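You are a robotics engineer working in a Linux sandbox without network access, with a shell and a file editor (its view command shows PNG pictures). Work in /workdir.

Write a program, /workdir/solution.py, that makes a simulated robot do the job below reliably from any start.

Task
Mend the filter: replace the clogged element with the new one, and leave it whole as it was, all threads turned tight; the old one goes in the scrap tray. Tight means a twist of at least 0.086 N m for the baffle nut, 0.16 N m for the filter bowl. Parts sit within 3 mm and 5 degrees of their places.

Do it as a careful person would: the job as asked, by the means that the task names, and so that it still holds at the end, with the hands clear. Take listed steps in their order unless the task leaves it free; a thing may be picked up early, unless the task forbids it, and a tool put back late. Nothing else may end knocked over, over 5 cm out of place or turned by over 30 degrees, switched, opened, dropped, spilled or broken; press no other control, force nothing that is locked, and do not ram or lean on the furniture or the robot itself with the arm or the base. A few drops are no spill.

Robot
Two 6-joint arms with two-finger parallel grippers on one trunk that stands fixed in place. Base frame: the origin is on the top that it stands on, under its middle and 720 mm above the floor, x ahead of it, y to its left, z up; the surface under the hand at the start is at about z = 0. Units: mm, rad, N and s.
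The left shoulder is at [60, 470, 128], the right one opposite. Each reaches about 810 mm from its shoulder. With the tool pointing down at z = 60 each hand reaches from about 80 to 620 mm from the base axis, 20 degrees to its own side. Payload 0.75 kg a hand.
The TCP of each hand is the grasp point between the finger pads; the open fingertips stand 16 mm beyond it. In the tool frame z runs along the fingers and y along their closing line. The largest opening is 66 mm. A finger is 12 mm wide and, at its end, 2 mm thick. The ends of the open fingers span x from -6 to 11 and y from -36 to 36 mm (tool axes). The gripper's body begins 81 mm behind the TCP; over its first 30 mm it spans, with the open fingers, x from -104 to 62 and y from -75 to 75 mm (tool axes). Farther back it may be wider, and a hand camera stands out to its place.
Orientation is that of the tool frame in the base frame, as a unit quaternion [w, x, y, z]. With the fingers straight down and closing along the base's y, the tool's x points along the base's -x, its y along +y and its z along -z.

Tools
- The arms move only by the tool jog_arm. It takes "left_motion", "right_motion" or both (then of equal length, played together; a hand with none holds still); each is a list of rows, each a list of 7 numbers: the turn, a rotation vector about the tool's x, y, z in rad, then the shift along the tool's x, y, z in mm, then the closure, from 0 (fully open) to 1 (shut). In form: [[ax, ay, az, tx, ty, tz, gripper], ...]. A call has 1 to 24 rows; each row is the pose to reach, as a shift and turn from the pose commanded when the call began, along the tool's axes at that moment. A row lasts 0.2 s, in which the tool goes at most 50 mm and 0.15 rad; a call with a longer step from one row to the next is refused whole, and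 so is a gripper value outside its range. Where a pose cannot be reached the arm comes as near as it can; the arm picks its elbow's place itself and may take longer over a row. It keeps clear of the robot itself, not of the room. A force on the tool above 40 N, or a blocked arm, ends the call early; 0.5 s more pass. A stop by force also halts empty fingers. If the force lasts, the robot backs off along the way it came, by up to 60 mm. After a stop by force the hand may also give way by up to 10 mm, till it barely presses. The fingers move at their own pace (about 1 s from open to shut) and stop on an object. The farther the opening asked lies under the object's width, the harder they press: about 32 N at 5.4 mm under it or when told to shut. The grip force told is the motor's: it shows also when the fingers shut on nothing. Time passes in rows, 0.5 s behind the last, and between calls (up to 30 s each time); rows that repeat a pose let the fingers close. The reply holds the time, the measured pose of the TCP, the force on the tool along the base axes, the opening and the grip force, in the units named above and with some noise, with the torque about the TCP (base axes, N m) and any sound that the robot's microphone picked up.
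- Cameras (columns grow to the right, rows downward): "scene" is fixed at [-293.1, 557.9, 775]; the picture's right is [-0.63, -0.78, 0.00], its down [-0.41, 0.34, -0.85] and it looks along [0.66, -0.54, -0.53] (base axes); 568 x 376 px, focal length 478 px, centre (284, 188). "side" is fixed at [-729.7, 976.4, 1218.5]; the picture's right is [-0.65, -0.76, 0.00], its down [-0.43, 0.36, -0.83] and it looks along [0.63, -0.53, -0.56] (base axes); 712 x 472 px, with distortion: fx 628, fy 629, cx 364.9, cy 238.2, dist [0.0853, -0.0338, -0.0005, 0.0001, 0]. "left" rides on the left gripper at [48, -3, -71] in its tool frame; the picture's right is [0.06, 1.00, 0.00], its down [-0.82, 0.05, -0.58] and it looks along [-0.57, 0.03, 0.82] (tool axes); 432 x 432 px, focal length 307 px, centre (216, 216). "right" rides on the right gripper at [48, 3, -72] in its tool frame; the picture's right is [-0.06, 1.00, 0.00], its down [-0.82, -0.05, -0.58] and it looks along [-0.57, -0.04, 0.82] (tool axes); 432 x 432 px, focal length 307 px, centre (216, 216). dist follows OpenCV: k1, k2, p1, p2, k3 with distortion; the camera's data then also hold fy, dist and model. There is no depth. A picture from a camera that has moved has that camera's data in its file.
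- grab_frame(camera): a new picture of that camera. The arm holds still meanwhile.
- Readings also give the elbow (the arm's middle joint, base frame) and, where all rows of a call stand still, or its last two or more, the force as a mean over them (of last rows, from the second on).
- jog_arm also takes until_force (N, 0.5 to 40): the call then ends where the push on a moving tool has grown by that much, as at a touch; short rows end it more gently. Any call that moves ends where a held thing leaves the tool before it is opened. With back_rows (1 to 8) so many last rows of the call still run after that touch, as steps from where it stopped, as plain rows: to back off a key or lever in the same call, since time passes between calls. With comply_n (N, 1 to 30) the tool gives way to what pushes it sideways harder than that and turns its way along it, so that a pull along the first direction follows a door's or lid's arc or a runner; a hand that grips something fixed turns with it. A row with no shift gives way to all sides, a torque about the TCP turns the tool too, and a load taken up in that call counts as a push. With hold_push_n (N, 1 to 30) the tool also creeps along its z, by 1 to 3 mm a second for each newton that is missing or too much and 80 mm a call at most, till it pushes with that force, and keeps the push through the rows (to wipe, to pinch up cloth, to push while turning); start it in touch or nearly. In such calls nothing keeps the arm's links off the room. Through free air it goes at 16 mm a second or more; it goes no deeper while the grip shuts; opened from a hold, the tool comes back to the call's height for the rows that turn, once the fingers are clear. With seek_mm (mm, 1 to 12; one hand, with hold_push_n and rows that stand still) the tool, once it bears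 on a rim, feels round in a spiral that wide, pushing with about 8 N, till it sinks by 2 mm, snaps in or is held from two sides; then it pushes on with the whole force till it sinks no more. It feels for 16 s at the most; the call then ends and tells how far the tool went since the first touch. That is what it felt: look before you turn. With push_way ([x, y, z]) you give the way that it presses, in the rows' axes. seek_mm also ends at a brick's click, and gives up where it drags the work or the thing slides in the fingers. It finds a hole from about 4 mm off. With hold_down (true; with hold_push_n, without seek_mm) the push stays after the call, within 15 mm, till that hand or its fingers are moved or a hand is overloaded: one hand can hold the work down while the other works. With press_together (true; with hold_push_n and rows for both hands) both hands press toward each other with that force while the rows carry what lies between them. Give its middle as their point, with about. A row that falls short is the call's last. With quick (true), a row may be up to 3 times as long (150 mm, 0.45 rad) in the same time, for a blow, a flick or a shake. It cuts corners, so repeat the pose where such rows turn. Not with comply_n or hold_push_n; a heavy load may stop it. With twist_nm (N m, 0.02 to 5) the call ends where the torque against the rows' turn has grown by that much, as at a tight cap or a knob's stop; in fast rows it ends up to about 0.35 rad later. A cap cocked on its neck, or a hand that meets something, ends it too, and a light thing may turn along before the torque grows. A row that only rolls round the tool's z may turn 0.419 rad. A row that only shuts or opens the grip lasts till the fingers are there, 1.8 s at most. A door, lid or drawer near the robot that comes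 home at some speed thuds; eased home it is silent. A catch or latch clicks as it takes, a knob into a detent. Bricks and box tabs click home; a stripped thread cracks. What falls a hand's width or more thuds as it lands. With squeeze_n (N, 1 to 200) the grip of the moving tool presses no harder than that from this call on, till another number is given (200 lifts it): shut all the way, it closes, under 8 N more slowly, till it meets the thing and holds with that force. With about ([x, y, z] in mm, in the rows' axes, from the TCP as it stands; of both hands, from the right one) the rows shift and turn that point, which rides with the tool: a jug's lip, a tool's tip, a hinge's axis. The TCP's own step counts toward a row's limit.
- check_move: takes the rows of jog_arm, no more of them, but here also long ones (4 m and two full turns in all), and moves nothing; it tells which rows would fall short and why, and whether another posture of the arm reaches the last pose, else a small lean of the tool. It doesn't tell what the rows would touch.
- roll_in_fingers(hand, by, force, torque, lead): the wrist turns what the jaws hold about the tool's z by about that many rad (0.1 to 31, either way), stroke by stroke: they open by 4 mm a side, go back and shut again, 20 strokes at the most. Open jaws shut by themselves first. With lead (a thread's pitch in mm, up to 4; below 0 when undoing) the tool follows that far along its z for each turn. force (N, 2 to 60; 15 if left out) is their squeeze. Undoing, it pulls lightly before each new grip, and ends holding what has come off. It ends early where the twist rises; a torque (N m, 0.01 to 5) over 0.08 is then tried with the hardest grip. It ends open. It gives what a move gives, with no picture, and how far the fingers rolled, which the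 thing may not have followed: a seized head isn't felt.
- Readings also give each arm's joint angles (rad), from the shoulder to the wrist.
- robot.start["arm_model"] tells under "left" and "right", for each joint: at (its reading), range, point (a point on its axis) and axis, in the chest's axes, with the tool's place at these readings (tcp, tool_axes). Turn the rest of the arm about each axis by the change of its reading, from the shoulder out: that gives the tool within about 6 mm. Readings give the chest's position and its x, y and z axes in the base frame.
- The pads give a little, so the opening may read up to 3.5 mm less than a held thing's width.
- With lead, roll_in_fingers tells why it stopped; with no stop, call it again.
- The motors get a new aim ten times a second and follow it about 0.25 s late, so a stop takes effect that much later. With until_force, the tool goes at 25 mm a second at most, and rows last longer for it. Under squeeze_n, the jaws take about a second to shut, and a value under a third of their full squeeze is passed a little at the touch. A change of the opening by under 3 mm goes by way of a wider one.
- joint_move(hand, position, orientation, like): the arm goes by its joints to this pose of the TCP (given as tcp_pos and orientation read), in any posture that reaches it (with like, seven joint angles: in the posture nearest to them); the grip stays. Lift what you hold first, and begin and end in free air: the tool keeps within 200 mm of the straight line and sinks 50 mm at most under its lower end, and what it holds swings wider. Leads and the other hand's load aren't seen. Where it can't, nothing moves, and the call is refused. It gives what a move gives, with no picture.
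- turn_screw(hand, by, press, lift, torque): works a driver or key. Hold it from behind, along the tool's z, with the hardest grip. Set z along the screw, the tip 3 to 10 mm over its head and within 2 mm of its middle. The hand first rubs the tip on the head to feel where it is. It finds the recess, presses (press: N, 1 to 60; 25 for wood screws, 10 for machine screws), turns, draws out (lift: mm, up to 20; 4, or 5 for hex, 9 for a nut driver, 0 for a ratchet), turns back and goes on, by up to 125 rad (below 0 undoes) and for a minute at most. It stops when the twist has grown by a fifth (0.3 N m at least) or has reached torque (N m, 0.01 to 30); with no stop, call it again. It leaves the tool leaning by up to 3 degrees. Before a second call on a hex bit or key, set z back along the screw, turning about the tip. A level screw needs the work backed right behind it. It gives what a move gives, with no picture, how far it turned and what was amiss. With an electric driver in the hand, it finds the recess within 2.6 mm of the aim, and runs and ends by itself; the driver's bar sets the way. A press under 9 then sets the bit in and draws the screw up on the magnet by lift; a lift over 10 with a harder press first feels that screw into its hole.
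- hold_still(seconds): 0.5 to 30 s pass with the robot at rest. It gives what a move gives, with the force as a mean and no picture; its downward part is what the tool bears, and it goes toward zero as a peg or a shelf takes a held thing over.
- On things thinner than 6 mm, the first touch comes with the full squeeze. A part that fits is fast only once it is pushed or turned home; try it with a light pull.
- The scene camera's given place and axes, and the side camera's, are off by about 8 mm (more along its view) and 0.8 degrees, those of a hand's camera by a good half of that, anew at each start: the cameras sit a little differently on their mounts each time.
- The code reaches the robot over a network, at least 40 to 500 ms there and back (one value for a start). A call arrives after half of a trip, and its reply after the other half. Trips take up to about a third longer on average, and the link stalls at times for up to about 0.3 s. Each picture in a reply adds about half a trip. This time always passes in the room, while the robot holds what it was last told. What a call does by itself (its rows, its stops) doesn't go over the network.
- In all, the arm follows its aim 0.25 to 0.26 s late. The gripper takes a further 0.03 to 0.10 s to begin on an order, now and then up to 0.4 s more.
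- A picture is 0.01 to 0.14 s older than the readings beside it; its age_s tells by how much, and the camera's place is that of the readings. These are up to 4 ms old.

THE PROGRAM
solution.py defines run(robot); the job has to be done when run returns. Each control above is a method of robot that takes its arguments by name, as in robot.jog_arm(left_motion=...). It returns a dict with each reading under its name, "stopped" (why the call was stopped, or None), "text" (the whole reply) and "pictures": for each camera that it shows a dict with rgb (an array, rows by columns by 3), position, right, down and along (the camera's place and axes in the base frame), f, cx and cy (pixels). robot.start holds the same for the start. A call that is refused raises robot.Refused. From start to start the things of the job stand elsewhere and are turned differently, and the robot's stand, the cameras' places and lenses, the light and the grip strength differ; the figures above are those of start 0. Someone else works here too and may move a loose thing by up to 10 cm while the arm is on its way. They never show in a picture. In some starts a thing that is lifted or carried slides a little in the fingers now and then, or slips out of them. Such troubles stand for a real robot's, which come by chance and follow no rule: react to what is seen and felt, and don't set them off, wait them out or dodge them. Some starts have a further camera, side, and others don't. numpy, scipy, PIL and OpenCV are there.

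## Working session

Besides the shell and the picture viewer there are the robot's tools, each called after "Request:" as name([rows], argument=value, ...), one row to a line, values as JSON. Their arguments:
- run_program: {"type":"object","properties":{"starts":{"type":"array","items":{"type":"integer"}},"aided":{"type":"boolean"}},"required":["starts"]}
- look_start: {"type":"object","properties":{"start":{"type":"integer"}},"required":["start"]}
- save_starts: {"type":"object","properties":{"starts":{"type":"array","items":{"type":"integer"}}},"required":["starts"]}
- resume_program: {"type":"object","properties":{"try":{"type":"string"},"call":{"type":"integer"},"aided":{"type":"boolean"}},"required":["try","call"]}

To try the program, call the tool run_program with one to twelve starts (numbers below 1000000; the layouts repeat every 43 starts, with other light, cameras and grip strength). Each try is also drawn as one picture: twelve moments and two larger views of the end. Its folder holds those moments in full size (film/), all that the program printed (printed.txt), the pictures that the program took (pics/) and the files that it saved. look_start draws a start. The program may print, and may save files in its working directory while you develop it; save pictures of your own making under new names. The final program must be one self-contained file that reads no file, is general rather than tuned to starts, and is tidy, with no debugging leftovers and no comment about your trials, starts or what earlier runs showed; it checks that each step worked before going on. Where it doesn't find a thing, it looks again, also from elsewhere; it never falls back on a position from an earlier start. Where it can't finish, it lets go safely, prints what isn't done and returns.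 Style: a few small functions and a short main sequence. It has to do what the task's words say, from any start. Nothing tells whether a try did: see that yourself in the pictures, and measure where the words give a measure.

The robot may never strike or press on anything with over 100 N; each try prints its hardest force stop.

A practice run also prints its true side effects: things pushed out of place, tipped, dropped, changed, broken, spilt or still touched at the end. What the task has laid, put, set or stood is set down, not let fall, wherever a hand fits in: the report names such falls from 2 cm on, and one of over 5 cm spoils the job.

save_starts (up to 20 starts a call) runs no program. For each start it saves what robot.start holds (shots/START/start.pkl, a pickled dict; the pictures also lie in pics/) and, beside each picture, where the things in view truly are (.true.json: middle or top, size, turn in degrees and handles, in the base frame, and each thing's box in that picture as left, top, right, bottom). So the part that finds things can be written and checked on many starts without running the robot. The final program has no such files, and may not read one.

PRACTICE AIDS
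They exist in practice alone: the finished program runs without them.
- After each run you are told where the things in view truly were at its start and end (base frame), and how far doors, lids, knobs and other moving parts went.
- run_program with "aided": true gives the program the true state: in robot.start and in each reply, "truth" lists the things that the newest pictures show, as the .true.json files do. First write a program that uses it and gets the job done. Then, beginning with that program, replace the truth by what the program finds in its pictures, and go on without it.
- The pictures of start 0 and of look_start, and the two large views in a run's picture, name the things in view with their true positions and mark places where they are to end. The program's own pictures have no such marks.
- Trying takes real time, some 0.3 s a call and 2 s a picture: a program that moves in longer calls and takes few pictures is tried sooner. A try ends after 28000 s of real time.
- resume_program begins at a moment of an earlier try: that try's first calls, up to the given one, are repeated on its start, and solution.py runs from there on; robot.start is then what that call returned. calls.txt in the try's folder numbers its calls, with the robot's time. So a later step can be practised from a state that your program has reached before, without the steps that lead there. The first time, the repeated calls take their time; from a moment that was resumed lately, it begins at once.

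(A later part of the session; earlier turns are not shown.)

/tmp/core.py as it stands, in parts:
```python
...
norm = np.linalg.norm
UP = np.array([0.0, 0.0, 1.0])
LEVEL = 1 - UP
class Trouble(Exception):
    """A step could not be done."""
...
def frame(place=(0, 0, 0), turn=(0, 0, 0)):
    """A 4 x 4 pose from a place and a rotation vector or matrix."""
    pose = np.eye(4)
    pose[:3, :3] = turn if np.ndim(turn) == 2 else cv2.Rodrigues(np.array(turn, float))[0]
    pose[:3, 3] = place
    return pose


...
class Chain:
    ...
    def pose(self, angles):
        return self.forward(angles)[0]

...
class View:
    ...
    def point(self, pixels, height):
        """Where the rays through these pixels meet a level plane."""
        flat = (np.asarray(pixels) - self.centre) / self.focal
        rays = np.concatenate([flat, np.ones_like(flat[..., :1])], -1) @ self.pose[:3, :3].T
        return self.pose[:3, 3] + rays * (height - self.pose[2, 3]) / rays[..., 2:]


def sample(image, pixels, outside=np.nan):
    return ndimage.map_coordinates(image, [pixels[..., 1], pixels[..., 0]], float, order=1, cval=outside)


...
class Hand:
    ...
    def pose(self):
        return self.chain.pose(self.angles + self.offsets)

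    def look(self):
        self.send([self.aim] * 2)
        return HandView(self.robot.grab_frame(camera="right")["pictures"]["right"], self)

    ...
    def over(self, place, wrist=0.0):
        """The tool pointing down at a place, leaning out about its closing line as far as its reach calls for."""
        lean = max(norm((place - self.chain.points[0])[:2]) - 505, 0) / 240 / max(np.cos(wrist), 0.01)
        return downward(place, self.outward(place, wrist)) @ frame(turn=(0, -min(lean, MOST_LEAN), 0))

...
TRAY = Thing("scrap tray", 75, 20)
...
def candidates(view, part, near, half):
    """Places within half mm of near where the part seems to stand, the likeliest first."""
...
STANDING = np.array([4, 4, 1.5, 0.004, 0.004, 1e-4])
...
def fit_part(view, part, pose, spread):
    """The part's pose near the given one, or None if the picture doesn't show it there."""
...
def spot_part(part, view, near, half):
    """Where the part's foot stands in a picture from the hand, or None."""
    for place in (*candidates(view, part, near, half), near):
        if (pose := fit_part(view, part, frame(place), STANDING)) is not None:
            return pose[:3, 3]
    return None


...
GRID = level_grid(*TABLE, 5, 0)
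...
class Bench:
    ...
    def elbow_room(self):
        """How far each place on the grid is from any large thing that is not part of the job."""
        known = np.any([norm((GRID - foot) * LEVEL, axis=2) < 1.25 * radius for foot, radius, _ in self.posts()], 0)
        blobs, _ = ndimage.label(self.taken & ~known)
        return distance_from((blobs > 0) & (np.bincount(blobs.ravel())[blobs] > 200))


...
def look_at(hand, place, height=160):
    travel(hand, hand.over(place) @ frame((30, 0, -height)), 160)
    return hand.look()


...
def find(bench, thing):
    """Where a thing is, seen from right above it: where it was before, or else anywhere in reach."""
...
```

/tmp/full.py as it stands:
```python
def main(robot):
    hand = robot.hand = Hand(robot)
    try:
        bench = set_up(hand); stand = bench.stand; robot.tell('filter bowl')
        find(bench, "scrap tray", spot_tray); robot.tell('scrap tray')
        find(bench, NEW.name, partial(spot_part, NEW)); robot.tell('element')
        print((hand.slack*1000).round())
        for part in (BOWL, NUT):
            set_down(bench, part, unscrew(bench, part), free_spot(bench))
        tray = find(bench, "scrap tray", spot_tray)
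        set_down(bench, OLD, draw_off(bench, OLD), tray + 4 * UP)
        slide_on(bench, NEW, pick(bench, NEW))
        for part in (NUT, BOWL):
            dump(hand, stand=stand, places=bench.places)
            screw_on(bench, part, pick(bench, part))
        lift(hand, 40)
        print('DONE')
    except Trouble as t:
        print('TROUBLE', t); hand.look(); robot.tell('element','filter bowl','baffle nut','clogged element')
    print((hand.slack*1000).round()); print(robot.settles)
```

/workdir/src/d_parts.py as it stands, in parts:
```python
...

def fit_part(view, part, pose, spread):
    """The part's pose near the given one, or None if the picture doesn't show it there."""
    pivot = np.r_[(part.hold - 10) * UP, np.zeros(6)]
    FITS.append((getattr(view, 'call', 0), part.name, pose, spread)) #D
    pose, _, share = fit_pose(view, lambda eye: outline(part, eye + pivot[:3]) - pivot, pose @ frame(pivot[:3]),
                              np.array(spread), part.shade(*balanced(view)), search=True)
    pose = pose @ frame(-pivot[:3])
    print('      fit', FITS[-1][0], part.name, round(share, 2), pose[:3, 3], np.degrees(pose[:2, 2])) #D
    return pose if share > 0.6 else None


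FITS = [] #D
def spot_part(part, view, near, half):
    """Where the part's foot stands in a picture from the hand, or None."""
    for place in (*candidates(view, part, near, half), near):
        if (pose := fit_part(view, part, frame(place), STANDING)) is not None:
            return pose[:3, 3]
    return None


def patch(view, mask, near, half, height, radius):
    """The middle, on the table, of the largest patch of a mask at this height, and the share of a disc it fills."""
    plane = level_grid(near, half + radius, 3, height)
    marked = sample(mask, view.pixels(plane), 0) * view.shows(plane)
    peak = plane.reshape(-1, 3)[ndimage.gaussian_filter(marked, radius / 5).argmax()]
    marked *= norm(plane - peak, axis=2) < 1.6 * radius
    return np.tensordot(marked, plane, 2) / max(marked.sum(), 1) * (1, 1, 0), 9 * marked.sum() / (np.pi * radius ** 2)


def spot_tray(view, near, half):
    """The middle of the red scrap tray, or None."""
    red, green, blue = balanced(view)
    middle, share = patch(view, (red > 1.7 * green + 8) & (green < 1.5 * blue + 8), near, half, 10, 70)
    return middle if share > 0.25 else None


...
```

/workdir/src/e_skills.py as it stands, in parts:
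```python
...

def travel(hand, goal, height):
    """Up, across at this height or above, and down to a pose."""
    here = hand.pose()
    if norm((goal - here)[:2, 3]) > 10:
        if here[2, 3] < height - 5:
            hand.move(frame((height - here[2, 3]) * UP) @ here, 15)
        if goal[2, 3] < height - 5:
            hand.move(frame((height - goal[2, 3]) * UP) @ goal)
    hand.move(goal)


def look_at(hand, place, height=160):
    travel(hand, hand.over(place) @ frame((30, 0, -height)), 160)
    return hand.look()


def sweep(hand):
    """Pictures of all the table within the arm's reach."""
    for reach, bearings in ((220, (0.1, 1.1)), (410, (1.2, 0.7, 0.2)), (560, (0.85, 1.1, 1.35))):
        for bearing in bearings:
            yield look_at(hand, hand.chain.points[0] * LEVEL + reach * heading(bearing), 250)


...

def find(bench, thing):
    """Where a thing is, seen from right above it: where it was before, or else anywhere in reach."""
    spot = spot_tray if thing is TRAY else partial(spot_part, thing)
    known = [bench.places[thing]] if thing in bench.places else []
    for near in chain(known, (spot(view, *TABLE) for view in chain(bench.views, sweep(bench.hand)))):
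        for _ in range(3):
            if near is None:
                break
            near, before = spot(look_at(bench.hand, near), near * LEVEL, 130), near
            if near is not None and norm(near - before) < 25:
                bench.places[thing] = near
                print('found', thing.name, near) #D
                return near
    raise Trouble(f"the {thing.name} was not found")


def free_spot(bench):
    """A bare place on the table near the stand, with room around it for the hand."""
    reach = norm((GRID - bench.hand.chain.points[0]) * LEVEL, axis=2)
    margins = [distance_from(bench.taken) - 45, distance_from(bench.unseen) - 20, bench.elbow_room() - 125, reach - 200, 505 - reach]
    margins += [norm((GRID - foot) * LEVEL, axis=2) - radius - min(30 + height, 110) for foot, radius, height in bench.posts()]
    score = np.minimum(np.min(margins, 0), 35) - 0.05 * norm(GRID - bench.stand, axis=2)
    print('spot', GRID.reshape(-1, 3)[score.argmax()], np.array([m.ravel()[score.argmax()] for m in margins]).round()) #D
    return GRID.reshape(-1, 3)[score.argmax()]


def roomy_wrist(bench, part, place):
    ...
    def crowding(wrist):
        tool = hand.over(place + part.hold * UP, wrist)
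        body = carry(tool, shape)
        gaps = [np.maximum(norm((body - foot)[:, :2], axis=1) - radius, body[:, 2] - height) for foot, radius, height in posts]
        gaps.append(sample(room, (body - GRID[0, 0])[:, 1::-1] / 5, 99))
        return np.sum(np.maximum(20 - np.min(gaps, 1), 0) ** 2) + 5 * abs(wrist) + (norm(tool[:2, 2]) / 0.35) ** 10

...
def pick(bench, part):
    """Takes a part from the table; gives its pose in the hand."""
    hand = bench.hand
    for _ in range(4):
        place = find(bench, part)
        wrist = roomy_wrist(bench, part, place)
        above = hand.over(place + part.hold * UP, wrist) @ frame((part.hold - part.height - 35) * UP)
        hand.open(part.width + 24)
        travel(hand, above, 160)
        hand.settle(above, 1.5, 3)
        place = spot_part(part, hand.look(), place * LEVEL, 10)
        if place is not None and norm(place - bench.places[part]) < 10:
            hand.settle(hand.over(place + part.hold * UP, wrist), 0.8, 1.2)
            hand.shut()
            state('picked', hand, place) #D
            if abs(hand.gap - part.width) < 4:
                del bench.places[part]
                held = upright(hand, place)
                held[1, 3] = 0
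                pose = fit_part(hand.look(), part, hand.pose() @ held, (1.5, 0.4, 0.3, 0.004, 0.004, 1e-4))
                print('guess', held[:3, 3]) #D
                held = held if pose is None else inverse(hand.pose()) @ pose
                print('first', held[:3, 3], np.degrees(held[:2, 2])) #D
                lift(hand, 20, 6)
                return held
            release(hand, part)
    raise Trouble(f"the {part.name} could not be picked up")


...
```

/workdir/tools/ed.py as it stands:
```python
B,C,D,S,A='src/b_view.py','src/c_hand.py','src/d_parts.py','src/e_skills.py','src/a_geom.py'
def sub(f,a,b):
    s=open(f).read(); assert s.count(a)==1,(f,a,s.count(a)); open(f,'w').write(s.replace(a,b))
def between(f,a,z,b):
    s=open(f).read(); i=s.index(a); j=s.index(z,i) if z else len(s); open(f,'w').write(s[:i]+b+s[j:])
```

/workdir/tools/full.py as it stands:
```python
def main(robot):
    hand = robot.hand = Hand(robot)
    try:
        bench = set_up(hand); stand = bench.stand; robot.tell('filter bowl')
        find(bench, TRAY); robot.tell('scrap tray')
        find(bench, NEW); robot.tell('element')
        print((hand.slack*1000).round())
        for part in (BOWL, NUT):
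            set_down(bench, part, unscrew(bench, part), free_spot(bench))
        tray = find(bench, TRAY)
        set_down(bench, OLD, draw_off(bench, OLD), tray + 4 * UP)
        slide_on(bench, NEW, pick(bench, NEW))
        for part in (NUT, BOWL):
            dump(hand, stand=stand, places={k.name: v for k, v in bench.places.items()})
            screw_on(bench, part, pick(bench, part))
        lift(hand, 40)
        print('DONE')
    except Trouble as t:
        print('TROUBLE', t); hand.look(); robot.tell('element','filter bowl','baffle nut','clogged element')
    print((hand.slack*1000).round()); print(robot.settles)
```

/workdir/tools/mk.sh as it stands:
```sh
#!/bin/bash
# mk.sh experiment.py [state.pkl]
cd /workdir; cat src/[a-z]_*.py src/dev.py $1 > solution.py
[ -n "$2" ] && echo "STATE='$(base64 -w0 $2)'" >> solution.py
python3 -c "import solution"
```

View /workdir/v/m.png

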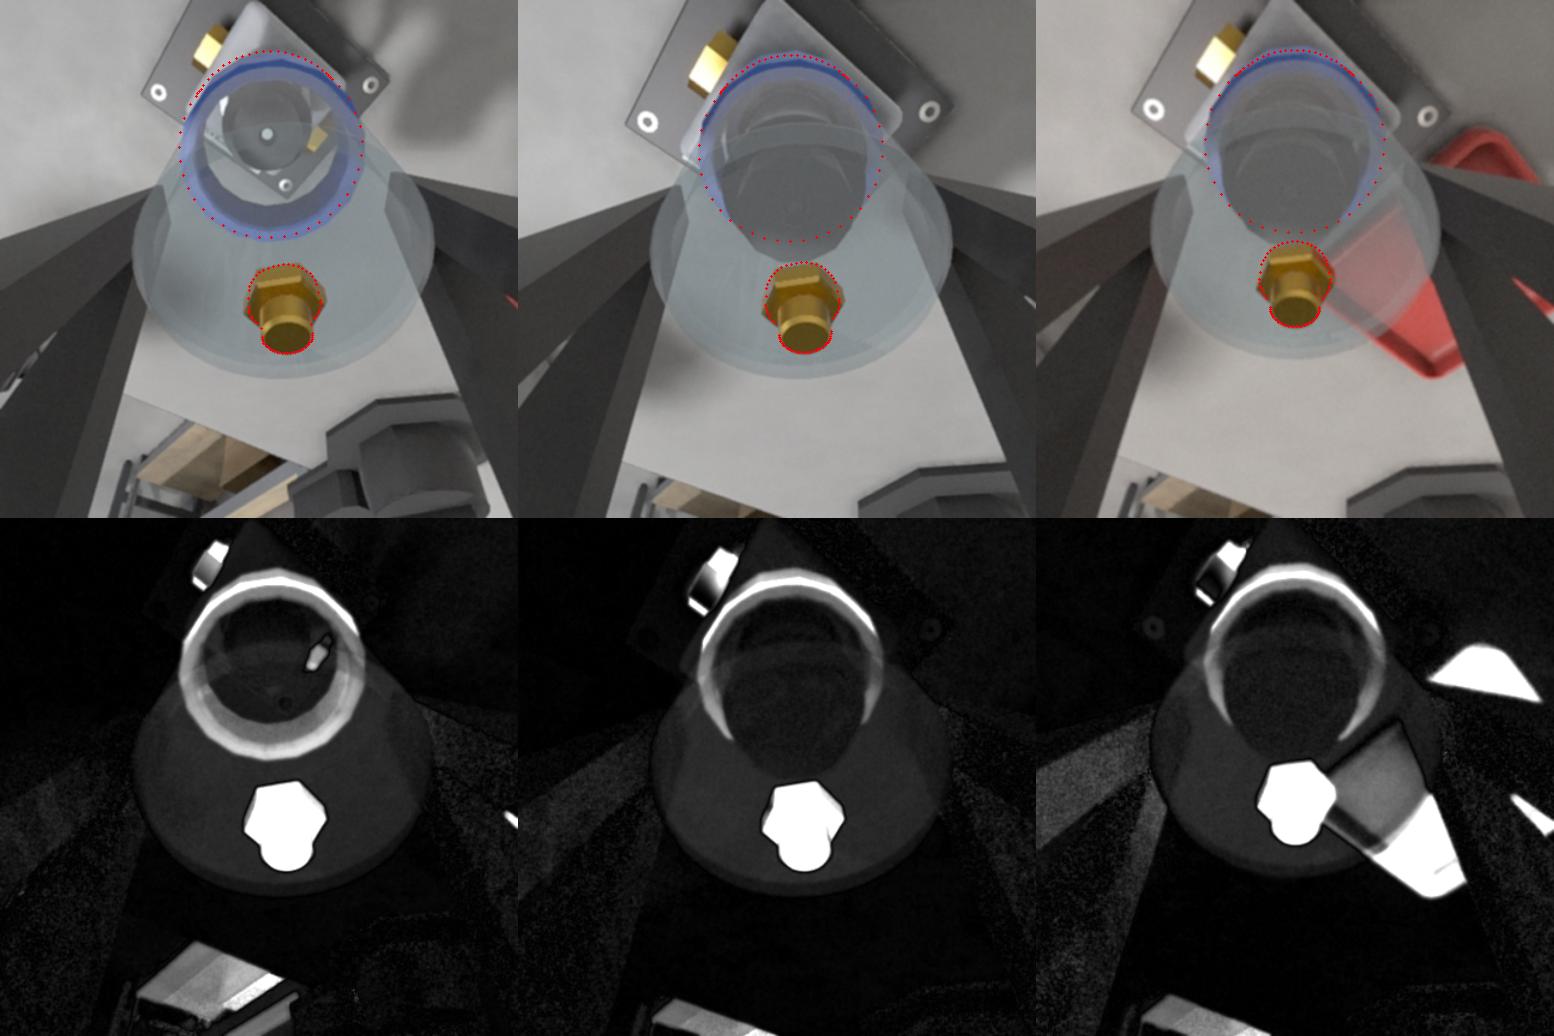

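```bash
cd /workdir && python3 - <<'E'
import sys; sys.path.insert(0,'tools')
from ed import *
sub(D,'def fit_part(view, part, pose, spread):','def fit_part(view, part, pose, spread, least=0.4):')
sub(D,'return pose if share > 0.6 else None','return pose if share > least else None')
between(D,'def spot_part','def patch','''def spot_part(part, view, near, half):
    """Places within half mm of near where a picture from the hand shows the part's foot."""
    for place in candidates(view, part, near, half):
        if (pose := fit_part(view, part, frame(place), STANDING, 0.7)) is not None:
            yield pose[:3, 3]


''')
sub(D,'''    """The middle of the red scrap tray, or None."""''','''    """The middle of the red scrap tray, if the picture shows it."""''')
sub(D,'    return middle if share > 0.25 else None','    return [middle] if share > 0.25 else []')
sub(S,'''    travel(hand, hand.over(place) @ frame((30, 0, -height)), 160)
''','''    goal = hand.over(place, wrist) @ frame((back, 0, -height))
    travel(hand, frame((height - goal[2, 3]) * UP) @ goal, 160)
''')
sub(S,'def look_at(hand, place, height=160):','def look_at(hand, place, height=160, back=30, wrist=0.0):')
sub(S,'''def sweep(hand):''','''def look_around(hand, place):
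    """Pictures of a place, and then of its surroundings from several sides."""
    yield look_at(hand, place)
    reach = norm((place - hand.chain.points[0])[:2])
    for wrist in (0, 0.6, -0.6) if reach > 400 else (-1.3, 1.3, 2.8):
        yield look_at(hand, place, 200, 70, wrist)


def sweep(hand):''')
between(S,'def find(bench','def free_spot','''def find(bench, thing):
    """Where a thing is, seen from right above it: where it was before, or else anywhere in reach."""
    hand, room, last = bench.hand, bench.elbow_room(), bench.places.get(thing)
    spot = spot_tray if thing is TRAY else partial(spot_part, thing)
    for view in chain(bench.views if last is None else look_around(hand, last), sweep(hand)):
        for place in spot(view, view.point((216, 140), 0), 260):
            for _ in range(3):
                if place is None or on_grid(room, place) < 10:
                    break
                if last is not None and norm(place - last) < 25:
                    bench.places[thing] = place
                    print('found', thing.name, place) #D
                    return place
                last, place = place, next(iter(spot(look_at(hand, place), place * LEVEL, 130)), None)
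    raise Trouble(f"the {thing.name} was not found")


''')
sub(S,'gaps.append(sample(room, (body - GRID[0, 0])[:, 1::-1] / 5, 99))','gaps.append(on_grid(room, body))')
sub(S,'''def travel(''','''def on_grid(values, points):
    return sample(values, np.atleast_2d(points - GRID[0, 0])[:, 1::-1] / 5, np.inf)


def travel(''')
sub(S,'''        place = spot_part(part, hand.look(), place * LEVEL, 10)
        if place is not None and norm(place - bench.places[part]) < 10:
''','''        pose = fit_part(hand.look(), part, frame(place), STANDING, 0.5)
        if pose is not None:
            place = pose[:3, 3]
''')
E
for s in 2 3 4 5 6 8 9 11 13 14; do echo $s; grep -E 'held|first \[' runs/018_start$s/printed.txt | sed 's/[][]/ /g' | awk '{ if ($1=="first") printf "| "; else printf "%s%.0f ", substr($4,1,1), $7 } END {print ""}'; done | paste - -; tools/mk.sh tools/full.py
```

```text
2	b69 b69 b69 n22 n22 n21 e34 e33 e33 | e31 e31 e30 | n22 n22 n22 | b68 
3	b67 b67 b67 n21 n21 n21 e33 e33 e32 | e33 e33 e33 | n22 n22 n23 | b67 b67 b68 
4	b66 b66 b66 n23 n22 n22 e32 e32 e32 | e34 e34 e34 | n22 n22 n22 | b67 b67 b67 
5	b67 b66 b66 n23 n23 n23 e31 e31 e30 | e32 e32 e32 | n23 n23 n22 | b68 b68 b68 
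6	b67 b67 b68 n22 n22 n22 e33 e33 e32 | e33 e33 e33 | n23 n23 n23 | b67 b68 b68 
8	b68 b72 b72 n21 n20 n20 e29 e29 e29 | e33 e33 e33 | n22 n22 n22 | b67 b68 b69 
9	b65 b65 b65 n20 n20 n20 e32 e32 e31 | e32 e32 e32 | n22 n22 n22 | b72 b72 b71 b71 b71 b71 
11	b68 b68 b68 n22 n22 n21 e30 e31 e30 | e32 e32 e32 | n22 n22 n22 | b68 b69 b69 
13	b67 b67 b67 n22 n22 n22 e34 e34 e33 | e32 e32 e32 | n22 n22 n22 | b67 
14	b67 b67 b67 n23 n22 n22 e31 e31 e30 | e33 e33 e33 | n26 n26 n26 | b78 b78 b79 b78 b78 b77 b78 b78 b78 
```

Request:
run_program(starts=[3,15,17,18,19,20,21,22,24,25,26,27], aided=true)

```text
start 3: the program ran to its end; ended at 109 s after 71 calls; force stops 0; side effects: none; picture: runs/019_start3/film.png
truly, at the start (base frame, mm): element middle [198.0, 29.0, 20.0], turned -146.0 degrees; baffle nut middle [283.0, -70.0, 102.0], turned -90.0 degrees; filter bowl middle [283.0, -70.0, 89.0], turned -90.0 degrees; clogged element middle [283.0, -70.0, 74.0], turned -90.0 degrees; scrap tray top [280.0, -283.0, 4.0], turned -160.0 degrees; finished rotor middle [318.0, 490.0, 95.0], turned -90.0 degrees; scrap tray middle [280.0, -283.0, 10.0], turned -160.0 degrees; aluminium sleeve middle [283.0, 320.0, 21.0], turned -90.0 degrees; steel hub middle [458.0, 571.0, 28.0], turned -90.0 degrees; moulded carrier middle [428.0, 320.0, 24.0], turned -90.0 degrees; yellow tray middle [308.0, 680.0, 10.0], turned -90.0 degrees; leaflet middle [536.0, -24.0, 133.0], turned -101.0 degrees; leaflet middle [631.0, 530.0, 133.0], turned -90.0 degrees
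truly, at the end (base frame, mm): element middle [198.0, 29.0, 20.0], turned -146.0 degrees; baffle nut middle [283.0, -70.0, 102.0], turned -90.0 degrees; filter bowl middle [283.0, -70.0, 89.0], turned -90.0 degrees; clogged element middle [283.0, -70.0, 74.0], turned -90.0 degrees; scrap tray top [280.0, -283.0, 4.0], turned -160.0 degrees; finished rotor middle [318.0, 490.0, 95.0], turned -90.0 degrees; aluminium sleeve middle [283.0, 320.0, 21.0], turned -90.0 degrees; steel hub middle [458.0, 571.0, 28.0], turned -90.0 degrees; moulded carrier middle [428.0, 320.0, 24.0], turned -90.0 degrees; scrap tray middle [280.0, -283.0, 10.0], turned -160.0 degrees; yellow tray middle [308.0, 680.0, 10.0], turned -90.0 degrees; leaflet middle [536.0, -24.0, 133.0], turned -101.0 degrees; leaflet middle [631.0, 530.0, 133.0], turned -90.0 degrees

start 15: the program ran to its end; ended at 100 s after 71 calls; force stops 0; side effects: none; picture: runs/019_start15/film.png
truly, at the start (base frame, mm): element middle [350.0, -28.0, 20.0], turned 79.0 degrees; baffle nut middle [283.0, -120.0, 102.0], turned -90.0 degrees; filter bowl middle [283.0, -120.0, 89.0], turned -90.0 degrees; clogged element middle [283.0, -120.0, 74.0], turned -90.0 degrees; scrap tray top [243.0, -282.0, 4.0], turned -110.0 degrees; finished rotor middle [318.0, 440.0, 95.0], turned -90.0 degrees; steel hub middle [458.0, 521.0, 28.0], turned -90.0 degrees; yellow tray middle [308.0, 630.0, 10.0], turned -90.0 degrees; scrap tray middle [243.0, -282.0, 10.0], turned -110.0 degrees; aluminium sleeve middle [283.0, 270.0, 21.0], turned -90.0 degrees; moulded carrier middle [428.0, 270.0, 24.0], turned -90.0 degrees; leaflet middle [632.0, 480.0, 133.0], turned -90.0 degrees
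truly, at the end (base frame, mm): element middle [350.0, -28.0, 20.0], turned 79.0 degrees; baffle nut middle [283.0, -120.0, 102.0], turned -90.0 degrees; filter bowl middle [283.0, -120.0, 89.0], turned -90.0 degrees; clogged element middle [283.0, -120.0, 74.0], turned -90.0 degrees; scrap tray top [243.0, -282.0, 4.0], turned -110.0 degrees; finished rotor middle [318.0, 440.0, 95.0], turned -90.0 degrees; steel hub middle [458.0, 521.0, 28.0], turned -90.0 degrees; yellow tray middle [308.0, 630.0, 10.0], turned -90.0 degrees; aluminium sleeve middle [283.0, 270.0, 21.0], turned -90.0 degrees; scrap tray middle [243.0, -282.0, 10.0], turned -110.0 degrees; moulded carrier middle [428.0, 270.0, 24.0], turned -90.0 degrees; leaflet middle [632.0, 480.0, 133.0], turned -90.0 degrees

start 17: the program ran to its end; ended at 109 s after 71 calls; force stops 0; side effects: none; picture: runs/019_start17/film.png
truly, at the start (base frame, mm): element middle [172.0, -107.0, 20.0], turned -128.0 degrees; baffle nut middle [283.0, -70.0, 102.0], turned -90.0 degrees; filter bowl middle [283.0, -70.0, 89.0], turned -90.0 degrees; clogged element middle [283.0, -70.0, 74.0], turned -90.0 degrees; scrap tray top [328.0, -340.0, 4.0], turned -90.0 degrees; finished rotor middle [318.0, 490.0, 95.0], turned -90.0 degrees; steel hub middle [458.0, 571.0, 28.0], turned -90.0 degrees; scrap tray middle [328.0, -340.0, 10.0], turned -90.0 degrees; moulded carrier middle [428.0, 320.0, 24.0], turned -90.0 degrees; leaflet middle [631.0, 530.0, 133.0], turned -90.0 degrees; aluminium sleeve middle [283.0, 320.0, 21.0], turned -90.0 degrees; yellow tray middle [308.0, 680.0, 10.0], turned -90.0 degrees
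truly, at the end (base frame, mm): element middle [172.0, -107.0, 20.0], turned -128.0 degrees; baffle nut middle [283.0, -70.0, 102.0], turned -90.0 degrees; filter bowl middle [283.0, -70.0, 89.0], turned -90.0 degrees; clogged element middle [283.0, -70.0, 74.0], turned -90.0 degrees; scrap tray top [328.0, -340.0, 4.0], turned -90.0 degrees; finished rotor middle [318.0, 490.0, 95.0], turned -90.0 degrees; steel hub middle [458.0, 571.0, 28.0], turned -90.0 degrees; moulded carrier middle [428.0, 320.0, 24.0], turned -90.0 degrees; leaflet middle [631.0, 530.0, 133.0], turned -90.0 degrees; aluminium sleeve middle [283.0, 320.0, 21.0], turned -90.0 degrees; yellow tray middle [308.0, 680.0, 10.0], turned -90.0 degrees; scrap tray middle [328.0, -340.0, 10.0], turned -90.0 degrees

start 18: the program ran to its end; ended at 96 s after 71 calls; force stops 0; side effects: none; picture: runs/019_start18/film.png
truly, at the start (base frame, mm): element middle [351.0, -79.0, 20.0], turned -12.0 degrees; baffle nut middle [233.0, -70.0, 102.0], turned -90.0 degrees; filter bowl middle [233.0, -70.0, 89.0], turned -90.0 degrees; clogged element middle [233.0, -70.0, 74.0], turned -90.0 degrees; scrap tray top [314.0, -231.0, 4.0], turned -80.0 degrees; finished rotor middle [268.0, 490.0, 95.0], turned -90.0 degrees; steel hub middle [408.0, 571.0, 28.0], turned -90.0 degrees; aluminium sleeve middle [233.0, 320.0, 21.0], turned -90.0 degrees; moulded carrier middle [378.0, 320.0, 24.0], turned -90.0 degrees; leaflet middle [582.0, 530.0, 133.0], turned -90.0 degrees; yellow tray middle [258.0, 680.0, 10.0], turned -90.0 degrees; scrap tray middle [314.0, -231.0, 10.0], turned -80.0 degrees
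truly, at the end (base frame, mm): element middle [351.0, -79.0, 20.0], turned -12.0 degrees; baffle nut middle [233.0, -70.0, 102.0], turned -90.0 degrees; filter bowl middle [233.0, -70.0, 89.0], turned -90.0 degrees; clogged element middle [233.0, -70.0, 74.0], turned -90.0 degrees; scrap tray top [314.0, -231.0, 4.0], turned -80.0 degrees; finished rotor middle [268.0, 490.0, 95.0], turned -90.0 degrees; steel hub middle [408.0, 571.0, 28.0], turned -90.0 degrees; aluminium sleeve middle [233.0, 320.0, 21.0], turned -90.0 degrees; moulded carrier middle [378.0, 320.0, 24.0], turned -90.0 degrees; scrap tray middle [314.0, -231.0, 10.0], turned -80.0 degrees; leaflet middle [582.0, 530.0, 133.0], turned -90.0 degrees; yellow tray middle [258.0, 680.0, 10.0], turned -90.0 degrees; leaflet middle [532.0, -22.0, 133.0], turned -95.0 degrees

start 19: the program ran to its end; ended at 98 s after 71 calls; force stops 0; side effects: none; picture: runs/019_start19/film.png
truly, at the start (base frame, mm): element middle [132.0, -213.0, 20.0], turned -51.0 degrees; baffle nut middle [233.0, -70.0, 102.0], turned -90.0 degrees; filter bowl middle [233.0, -70.0, 89.0], turned -90.0 degrees; clogged element middle [233.0, -70.0, 74.0], turned -90.0 degrees; scrap tray top [278.0, -340.0, 4.0], turned -90.0 degrees; finished rotor middle [268.0, 490.0, 95.0], turned -90.0 degrees; steel hub middle [408.0, 571.0, 28.0], turned -90.0 degrees; aluminium sleeve middle [233.0, 320.0, 21.0], turned -90.0 degrees; scrap tray middle [278.0, -340.0, 10.0], turned -90.0 degrees; moulded carrier middle [378.0, 320.0, 24.0], turned -90.0 degrees; leaflet middle [582.0, 530.0, 133.0], turned -90.0 degrees; yellow tray middle [258.0, 680.0, 10.0], turned -90.0 degrees
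truly, at the end (base frame, mm): element middle [132.0, -213.0, 20.0], turned -51.0 degrees; baffle nut middle [233.0, -70.0, 102.0], turned -90.0 degrees; filter bowl middle [233.0, -70.0, 89.0], turned -90.0 degrees; clogged element middle [233.0, -70.0, 74.0], turned -90.0 degrees; scrap tray top [278.0, -340.0, 4.0], turned -90.0 degrees; finished rotor middle [268.0, 490.0, 95.0], turned -90.0 degrees; steel hub middle [408.0, 571.0, 28.0], turned -90.0 degrees; aluminium sleeve middle [233.0, 320.0, 21.0], turned -90.0 degrees; moulded carrier middle [378.0, 320.0, 24.0], turned -90.0 degrees; leaflet middle [582.0, 530.0, 133.0], turned -90.0 degrees; yellow tray middle [258.0, 680.0, 10.0], turned -90.0 degrees; leaflet middle [566.0, -1.0, 133.0], turned -88.0 degrees; scrap tray middle [278.0, -340.0, 10.0], turned -90.0 degrees

start 20: the program ran to its end; ended at 117 s after 71 calls; force stops 0; side effects: none; picture: runs/019_start20/film.png
truly, at the start (base frame, mm): element middle [393.0, -80.0, 20.0], turned -30.0 degrees; baffle nut middle [283.0, -70.0, 102.0], turned -90.0 degrees; filter bowl middle [283.0, -70.0, 89.0], turned -90.0 degrees; clogged element middle [283.0, -70.0, 74.0], turned -90.0 degrees; scrap tray top [328.0, -340.0, 4.0], turned -90.0 degrees; finished rotor middle [318.0, 490.0, 95.0], turned -90.0 degrees; scrap tray middle [328.0, -340.0, 10.0], turned -90.0 degrees; aluminium sleeve middle [283.0, 320.0, 21.0], turned -90.0 degrees; steel hub middle [458.0, 571.0, 28.0], turned -90.0 degrees; moulded carrier middle [428.0, 320.0, 24.0], turned -90.0 degrees; yellow tray middle [308.0, 680.0, 10.0], turned -90.0 degrees; leaflet middle [631.0, 530.0, 133.0], turned -90.0 degrees
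truly, at the end (base frame, mm): element middle [393.0, -80.0, 20.0], turned -30.0 degrees; baffle nut middle [283.0, -70.0, 102.0], turned -90.0 degrees; filter bowl middle [283.0, -70.0, 89.0], turned -90.0 degrees; clogged element middle [283.0, -70.0, 74.0], turned -90.0 degrees; scrap tray top [328.0, -340.0, 4.0], turned -90.0 degrees; finished rotor middle [318.0, 490.0, 95.0], turned -90.0 degrees; aluminium sleeve middle [283.0, 320.0, 21.0], turned -90.0 degrees; steel hub middle [458.0, 571.0, 28.0], turned -90.0 degrees; moulded carrier middle [428.0, 320.0, 24.0], turned -90.0 degrees; yellow tray middle [308.0, 680.0, 10.0], turned -90.0 degrees; leaflet middle [631.0, 530.0, 133.0], turned -90.0 degrees; scrap tray middle [328.0, -340.0, 10.0], turned -90.0 degrees

start 21: the program ran to its end; ended at 98 s after 71 calls; force stops 0; side effects: none; picture: runs/019_start21/film.png
truly, at the start (base frame, mm): element middle [337.0, 10.0, 20.0], turned 161.0 degrees; baffle nut middle [233.0, -20.0, 102.0], turned -90.0 degrees; filter bowl middle [233.0, -20.0, 89.0], turned -90.0 degrees; clogged element middle [233.0, -20.0, 74.0], turned -90.0 degrees; scrap tray top [278.0, -290.0, 4.0], turned -90.0 degrees; finished rotor middle [268.0, 540.0, 95.0], turned -90.0 degrees; aluminium sleeve middle [233.0, 370.0, 21.0], turned -90.0 degrees; moulded carrier middle [378.0, 370.0, 24.0], turned -90.0 degrees; steel hub middle [408.0, 621.0, 28.0], turned -90.0 degrees; scrap tray middle [278.0, -290.0, 10.0], turned -90.0 degrees; leaflet middle [582.0, 580.0, 133.0], turned -90.0 degrees; yellow tray middle [258.0, 730.0, 10.0], turned -90.0 degrees
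truly, at the end (base frame, mm): element middle [337.0, 10.0, 20.0], turned 161.0 degrees; baffle nut middle [233.0, -20.0, 102.0], turned -90.0 degrees; filter bowl middle [233.0, -20.0, 89.0], turned -90.0 degrees; clogged element middle [233.0, -20.0, 74.0], turned -90.0 degrees; scrap tray top [278.0, -290.0, 4.0], turned -90.0 degrees; finished rotor middle [268.0, 540.0, 95.0], turned -90.0 degrees; aluminium sleeve middle [233.0, 370.0, 21.0], turned -90.0 degrees; moulded carrier middle [378.0, 370.0, 24.0], turned -90.0 degrees; steel hub middle [408.0, 621.0, 28.0], turned -90.0 degrees; scrap tray middle [278.0, -290.0, 10.0], turned -90.0 degrees; leaflet middle [582.0, 580.0, 133.0], turned -90.0 degrees; leaflet middle [541.0, -121.0, 133.0], turned -98.0 degrees; yellow tray middle [258.0, 730.0, 10.0], turned -90.0 degrees

start 22: the program ran to its end; ended at 118 s after 71 calls; force stops 0; side effects: none; picture: runs/019_start22/film.png
truly, at the start (base frame, mm): element middle [177.0, -50.0, 20.0], turned 143.0 degrees; baffle nut middle [283.0, -70.0, 102.0], turned -90.0 degrees; filter bowl middle [283.0, -70.0, 89.0], turned -90.0 degrees; clogged element middle [283.0, -70.0, 74.0], turned -90.0 degrees; scrap tray top [328.0, -340.0, 4.0], turned -90.0 degrees; finished rotor middle [318.0, 490.0, 95.0], turned -90.0 degrees; aluminium sleeve middle [283.0, 320.0, 21.0], turned -90.0 degrees; scrap tray middle [328.0, -340.0, 10.0], turned -90.0 degrees; steel hub middle [458.0, 571.0, 28.0], turned -90.0 degrees; moulded carrier middle [428.0, 320.0, 24.0], turned -90.0 degrees; yellow tray middle [308.0, 680.0, 10.0], turned -90.0 degrees; leaflet middle [632.0, 530.0, 133.0], turned -90.0 degrees
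truly, at the end (base frame, mm): element middle [177.0, -50.0, 20.0], turned 143.0 degrees; baffle nut middle [283.0, -70.0, 102.0], turned -90.0 degrees; filter bowl middle [283.0, -70.0, 89.0], turned -90.0 degrees; clogged element middle [283.0, -70.0, 74.0], turned -90.0 degrees; scrap tray top [328.0, -340.0, 4.0], turned -90.0 degrees; finished rotor middle [318.0, 490.0, 95.0], turned -90.0 degrees; aluminium sleeve middle [283.0, 320.0, 21.0], turned -90.0 degrees; steel hub middle [458.0, 571.0, 28.0], turned -90.0 degrees; moulded carrier middle [428.0, 320.0, 24.0], turned -90.0 degrees; yellow tray middle [308.0, 680.0, 10.0], turned -90.0 degrees; leaflet middle [632.0, 530.0, 133.0], turned -90.0 degrees; scrap tray middle [328.0, -340.0, 10.0], turned -90.0 degrees

start 24: the program ran to its end; ended at 104 s after 71 calls; force stops 0; side effects: none; picture: runs/019_start24/film.png
truly, at the start (base frame, mm): element middle [320.0, -56.0, 20.0], turned 66.0 degrees; baffle nut middle [233.0, -20.0, 102.0], turned -90.0 degrees; filter bowl middle [233.0, -20.0, 89.0], turned -90.0 degrees; clogged element middle [233.0, -20.0, 74.0], turned -90.0 degrees; scrap tray top [278.0, -290.0, 4.0], turned -90.0 degrees; finished rotor middle [268.0, 540.0, 95.0], turned -90.0 degrees; aluminium sleeve middle [233.0, 370.0, 21.0], turned -90.0 degrees; moulded carrier middle [378.0, 370.0, 24.0], turned -90.0 degrees; steel hub middle [408.0, 621.0, 28.0], turned -90.0 degrees; scrap tray middle [278.0, -290.0, 10.0], turned -90.0 degrees; leaflet middle [582.0, 580.0, 133.0], turned -90.0 degrees; yellow tray middle [258.0, 730.0, 10.0], turned -90.0 degrees
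truly, at the end (base frame, mm): element middle [320.0, -56.0, 20.0], turned 66.0 degrees; baffle nut middle [233.0, -20.0, 102.0], turned -90.0 degrees; filter bowl middle [233.0, -20.0, 89.0], turned -90.0 degrees; clogged element middle [233.0, -20.0, 74.0], turned -90.0 degrees; scrap tray top [278.0, -290.0, 4.0], turned -90.0 degrees; finished rotor middle [268.0, 540.0, 95.0], turned -90.0 degrees; aluminium sleeve middle [233.0, 370.0, 21.0], turned -90.0 degrees; moulded carrier middle [378.0, 370.0, 24.0], turned -90.0 degrees; steel hub middle [408.0, 621.0, 28.0], turned -90.0 degrees; leaflet middle [582.0, 580.0, 133.0], turned -90.0 degrees; scrap tray middle [278.0, -290.0, 10.0], turned -90.0 degrees; yellow tray middle [258.0, 730.0, 10.0], turned -90.0 degrees; leaflet middle [563.0, -40.0, 133.0], turned -88.0 degrees

start 25: the program ran to its end; ended at 109 s after 71 calls; force stops 0; side effects: none; picture: runs/019_start25/film.png
truly, at the start (base frame, mm): element middle [280.0, -150.0, 20.0], turned -123.0 degrees; baffle nut middle [233.0, -20.0, 102.0], turned -90.0 degrees; filter bowl middle [233.0, -20.0, 89.0], turned -90.0 degrees; clogged element middle [233.0, -20.0, 74.0], turned -90.0 degrees; scrap tray top [278.0, -290.0, 4.0], turned -90.0 degrees; finished rotor middle [268.0, 540.0, 95.0], turned -90.0 degrees; aluminium sleeve middle [233.0, 370.0, 21.0], turned -90.0 degrees; moulded carrier middle [378.0, 370.0, 24.0], turned -90.0 degrees; steel hub middle [408.0, 621.0, 28.0], turned -90.0 degrees; scrap tray middle [278.0, -290.0, 10.0], turned -90.0 degrees; leaflet middle [582.0, 580.0, 133.0], turned -90.0 degrees; yellow tray middle [258.0, 730.0, 10.0], turned -90.0 degrees
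truly, at the end (base frame, mm): element middle [280.0, -150.0, 20.0], turned -123.0 degrees; baffle nut middle [233.0, -20.0, 102.0], turned -90.0 degrees; filter bowl middle [233.0, -20.0, 89.0], turned -90.0 degrees; clogged element middle [233.0, -20.0, 74.0], turned -90.0 degrees; scrap tray top [278.0, -290.0, 4.0], turned -90.0 degrees; finished rotor middle [268.0, 540.0, 95.0], turned -90.0 degrees; aluminium sleeve middle [233.0, 370.0, 21.0], turned -90.0 degrees; moulded carrier middle [378.0, 370.0, 24.0], turned -90.0 degrees; steel hub middle [408.0, 621.0, 28.0], turned -90.0 degrees; leaflet middle [582.0, 580.0, 133.0], turned -90.0 degrees; scrap tray middle [278.0, -290.0, 10.0], turned -90.0 degrees; yellow tray middle [258.0, 730.0, 10.0], turned -90.0 degrees

start 26: the program ran to its end; ended at 99 s after 71 calls; force stops 0; side effects: none; picture: runs/019_start26/film.png
truly, at the start (base frame, mm): element middle [122.0, -193.0, 20.0], turned -31.0 degrees; baffle nut middle [283.0, -70.0, 102.0], turned -90.0 degrees; filter bowl middle [283.0, -70.0, 89.0], turned -90.0 degrees; clogged element middle [283.0, -70.0, 74.0], turned -90.0 degrees; scrap tray top [328.0, -340.0, 4.0], turned -90.0 degrees; finished rotor middle [318.0, 490.0, 95.0], turned -90.0 degrees; scrap tray middle [328.0, -340.0, 10.0], turned -90.0 degrees; aluminium sleeve middle [283.0, 320.0, 21.0], turned -90.0 degrees; steel hub middle [458.0, 571.0, 28.0], turned -90.0 degrees; moulded carrier middle [428.0, 320.0, 24.0], turned -90.0 degrees; yellow tray middle [308.0, 680.0, 10.0], turned -90.0 degrees; leaflet middle [631.0, 530.0, 133.0], turned -90.0 degrees
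truly, at the end (base frame, mm): element middle [122.0, -193.0, 20.0], turned -31.0 degrees; baffle nut middle [283.0, -70.0, 102.0], turned -90.0 degrees; filter bowl middle [283.0, -70.0, 89.0], turned -90.0 degrees; clogged element middle [283.0, -70.0, 74.0], turned -90.0 degrees; scrap tray top [328.0, -340.0, 4.0], turned -90.0 degrees; finished rotor middle [318.0, 490.0, 95.0], turned -90.0 degrees; aluminium sleeve middle [283.0, 320.0, 21.0], turned -90.0 degrees; steel hub middle [458.0, 571.0, 28.0], turned -90.0 degrees; moulded carrier middle [428.0, 320.0, 24.0], turned -90.0 degrees; yellow tray middle [308.0, 680.0, 10.0], turned -90.0 degrees; leaflet middle [631.0, 530.0, 133.0], turned -90.0 degrees; scrap tray middle [328.0, -340.0, 10.0], turned -90.0 degrees; leaflet middle [592.0, -47.0, 133.0], turned -93.0 degrees

start 27: the program ran to its end; ended at 116 s after 71 calls; force stops 0; side effects: none; picture: runs/019_start27/film.png
truly, at the start (base frame, mm): element middle [315.0, 17.0, 20.0], turned -81.0 degrees; baffle nut middle [233.0, -70.0, 102.0], turned -90.0 degrees; filter bowl middle [233.0, -70.0, 89.0], turned -90.0 degrees; clogged element middle [233.0, -70.0, 74.0], turned -90.0 degrees; scrap tray top [301.0, -252.0, 4.0], turned 81.0 degrees; finished rotor middle [268.0, 490.0, 95.0], turned -90.0 degrees; steel hub middle [408.0, 571.0, 28.0], turned -90.0 degrees; aluminium sleeve middle [233.0, 320.0, 21.0], turned -90.0 degrees; moulded carrier middle [378.0, 320.0, 24.0], turned -90.0 degrees; leaflet middle [582.0, 530.0, 133.0], turned -90.0 degrees; yellow tray middle [258.0, 680.0, 10.0], turned -90.0 degrees; scrap tray middle [301.0, -252.0, 10.0], turned 81.0 degrees
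truly, at the end (base frame, mm): element middle [315.0, 17.0, 20.0], turned -81.0 degrees; baffle nut middle [233.0, -70.0, 102.0], turned -90.0 degrees; filter bowl middle [233.0, -70.0, 89.0], turned -90.0 degrees; clogged element middle [233.0, -70.0, 74.0], turned -90.0 degrees; scrap tray top [301.0, -252.0, 4.0], turned 81.0 degrees; finished rotor middle [268.0, 490.0, 95.0], turned -90.0 degrees; steel hub middle [408.0, 571.0, 28.0], turned -90.0 degrees; aluminium sleeve middle [233.0, 320.0, 21.0], turned -90.0 degrees; moulded carrier middle [378.0, 320.0, 24.0], turned -90.0 degrees; scrap tray middle [301.0, -252.0, 10.0], turned 81.0 degrees; leaflet middle [582.0, 530.0, 133.0], turned -90.0 degrees; yellow tray middle [258.0, 680.0, 10.0], turned -90.0 degrees; leaflet middle [577.0, -93.0, 133.0], turned -88.0 degrees
```

```bash
cd /workdir && grep -h TROUBLE runs/019*/printed.txt | sort | uniq -c; python3 - <<'E'
import sys; sys.path.insert(0,'tools')
from ed import *
sub(S,'''    """Pictures of a place, and then of its surroundings from several sides."""
    yield look_at(hand, place)
''','''    """Pictures of a place's surroundings, from several sides."""
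''')
between(S,'def find(bench','def free_spot','''def confirm(bench, spot, place):
    """Looks at a place where a thing seems to be; gives where it is then seen, or None."""
    for _ in range(3):
        view = look_at(bench.hand, place, 160 if on_grid(bench.elbow_room(), place) > 10 else 260)
        before, place = place, next(iter(spot(view, place * LEVEL, 130)), None)
        if place is None or norm(place - before) < 25:
            return place
    return None


def find(bench, thing):
    """Where a thing is: where it was before, near there, or else anywhere in reach."""
    spot = spot_tray if thing is TRAY else partial(spot_part, thing)
    known = [bench.places[thing]] if thing in bench.places else []
    views = chain(look_around(bench.hand, *known) if known else bench.views, sweep(bench.hand))
    for hint in chain(known, (place for view in views for place in spot(view, view.point(0.7 * view.centre, 0), 280))):
        if (place := confirm(bench, spot, hint)) is not None:
            bench.places[thing] = place
            print('found', thing.name, place) #D
            return place
    raise Trouble(f"the {thing.name} was not found")


''')
sub(S,'view.point(0.7 * view.centre, 0)','view.point(view.centre * (1, 0.7), 0)')
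E
tools/mk.sh tools/full.py
```

```text
     12 TROUBLE the scrap tray was not found
```

Request:
run_program(starts=[3], aided=true)

```text
start 3: the program ran to its end; ended at 902 s after 488 calls; force stops 0; side effects: none; picture: runs/020_start3/film.png
truly, at the start (base frame, mm): element middle [198.0, 29.0, 20.0], turned -146.0 degrees; baffle nut middle [283.0, -70.0, 102.0], turned -90.0 degrees; filter bowl middle [283.0, -70.0, 89.0], turned -90.0 degrees; clogged element middle [283.0, -70.0, 74.0], turned -90.0 degrees; scrap tray top [280.0, -283.0, 4.0], turned -160.0 degrees; finished rotor middle [318.0, 490.0, 95.0], turned -90.0 degrees; scrap tray middle [280.0, -283.0, 10.0], turned -160.0 degrees; aluminium sleeve middle [283.0, 320.0, 21.0], turned -90.0 degrees; steel hub middle [458.0, 571.0, 28.0], turned -90.0 degrees; moulded carrier middle [428.0, 320.0, 24.0], turned -90.0 degrees; yellow tray middle [308.0, 680.0, 10.0], turned -90.0 degrees; leaflet middle [536.0, -24.0, 133.0], turned -101.0 degrees; leaflet middle [631.0, 530.0, 133.0], turned -90.0 degrees
truly, at the end (base frame, mm): element middle [283.0, -69.0, 74.0], turned -163.0 degrees; baffle nut middle [283.0, -70.0, 102.0], turned 19.0 degrees; filter bowl middle [283.0, -70.0, 89.0], turned 168.0 degrees; clogged element middle [284.0, -279.0, 24.0], turned -111.0 degrees; scrap tray top [280.0, -283.0, 4.0], turned -160.0 degrees; finished rotor middle [318.0, 490.0, 95.0], turned -90.0 degrees; leaflet middle [536.0, -24.0, 133.0], turned -101.0 degrees; scrap tray middle [280.0, -283.0, 10.0], turned -160.0 degrees; aluminium sleeve middle [283.0, 320.0, 21.0], turned -90.0 degrees; steel hub middle [458.0, 571.0, 28.0], turned -90.0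 degrees; moulded carrier middle [428.0, 320.0, 24.0], turned -90.0 degrees; yellow tray middle [308.0, 680.0, 10.0], turned -90.0 degrees; leaflet middle [631.0, 530.0, 133.0], turned -90.0 degrees
```

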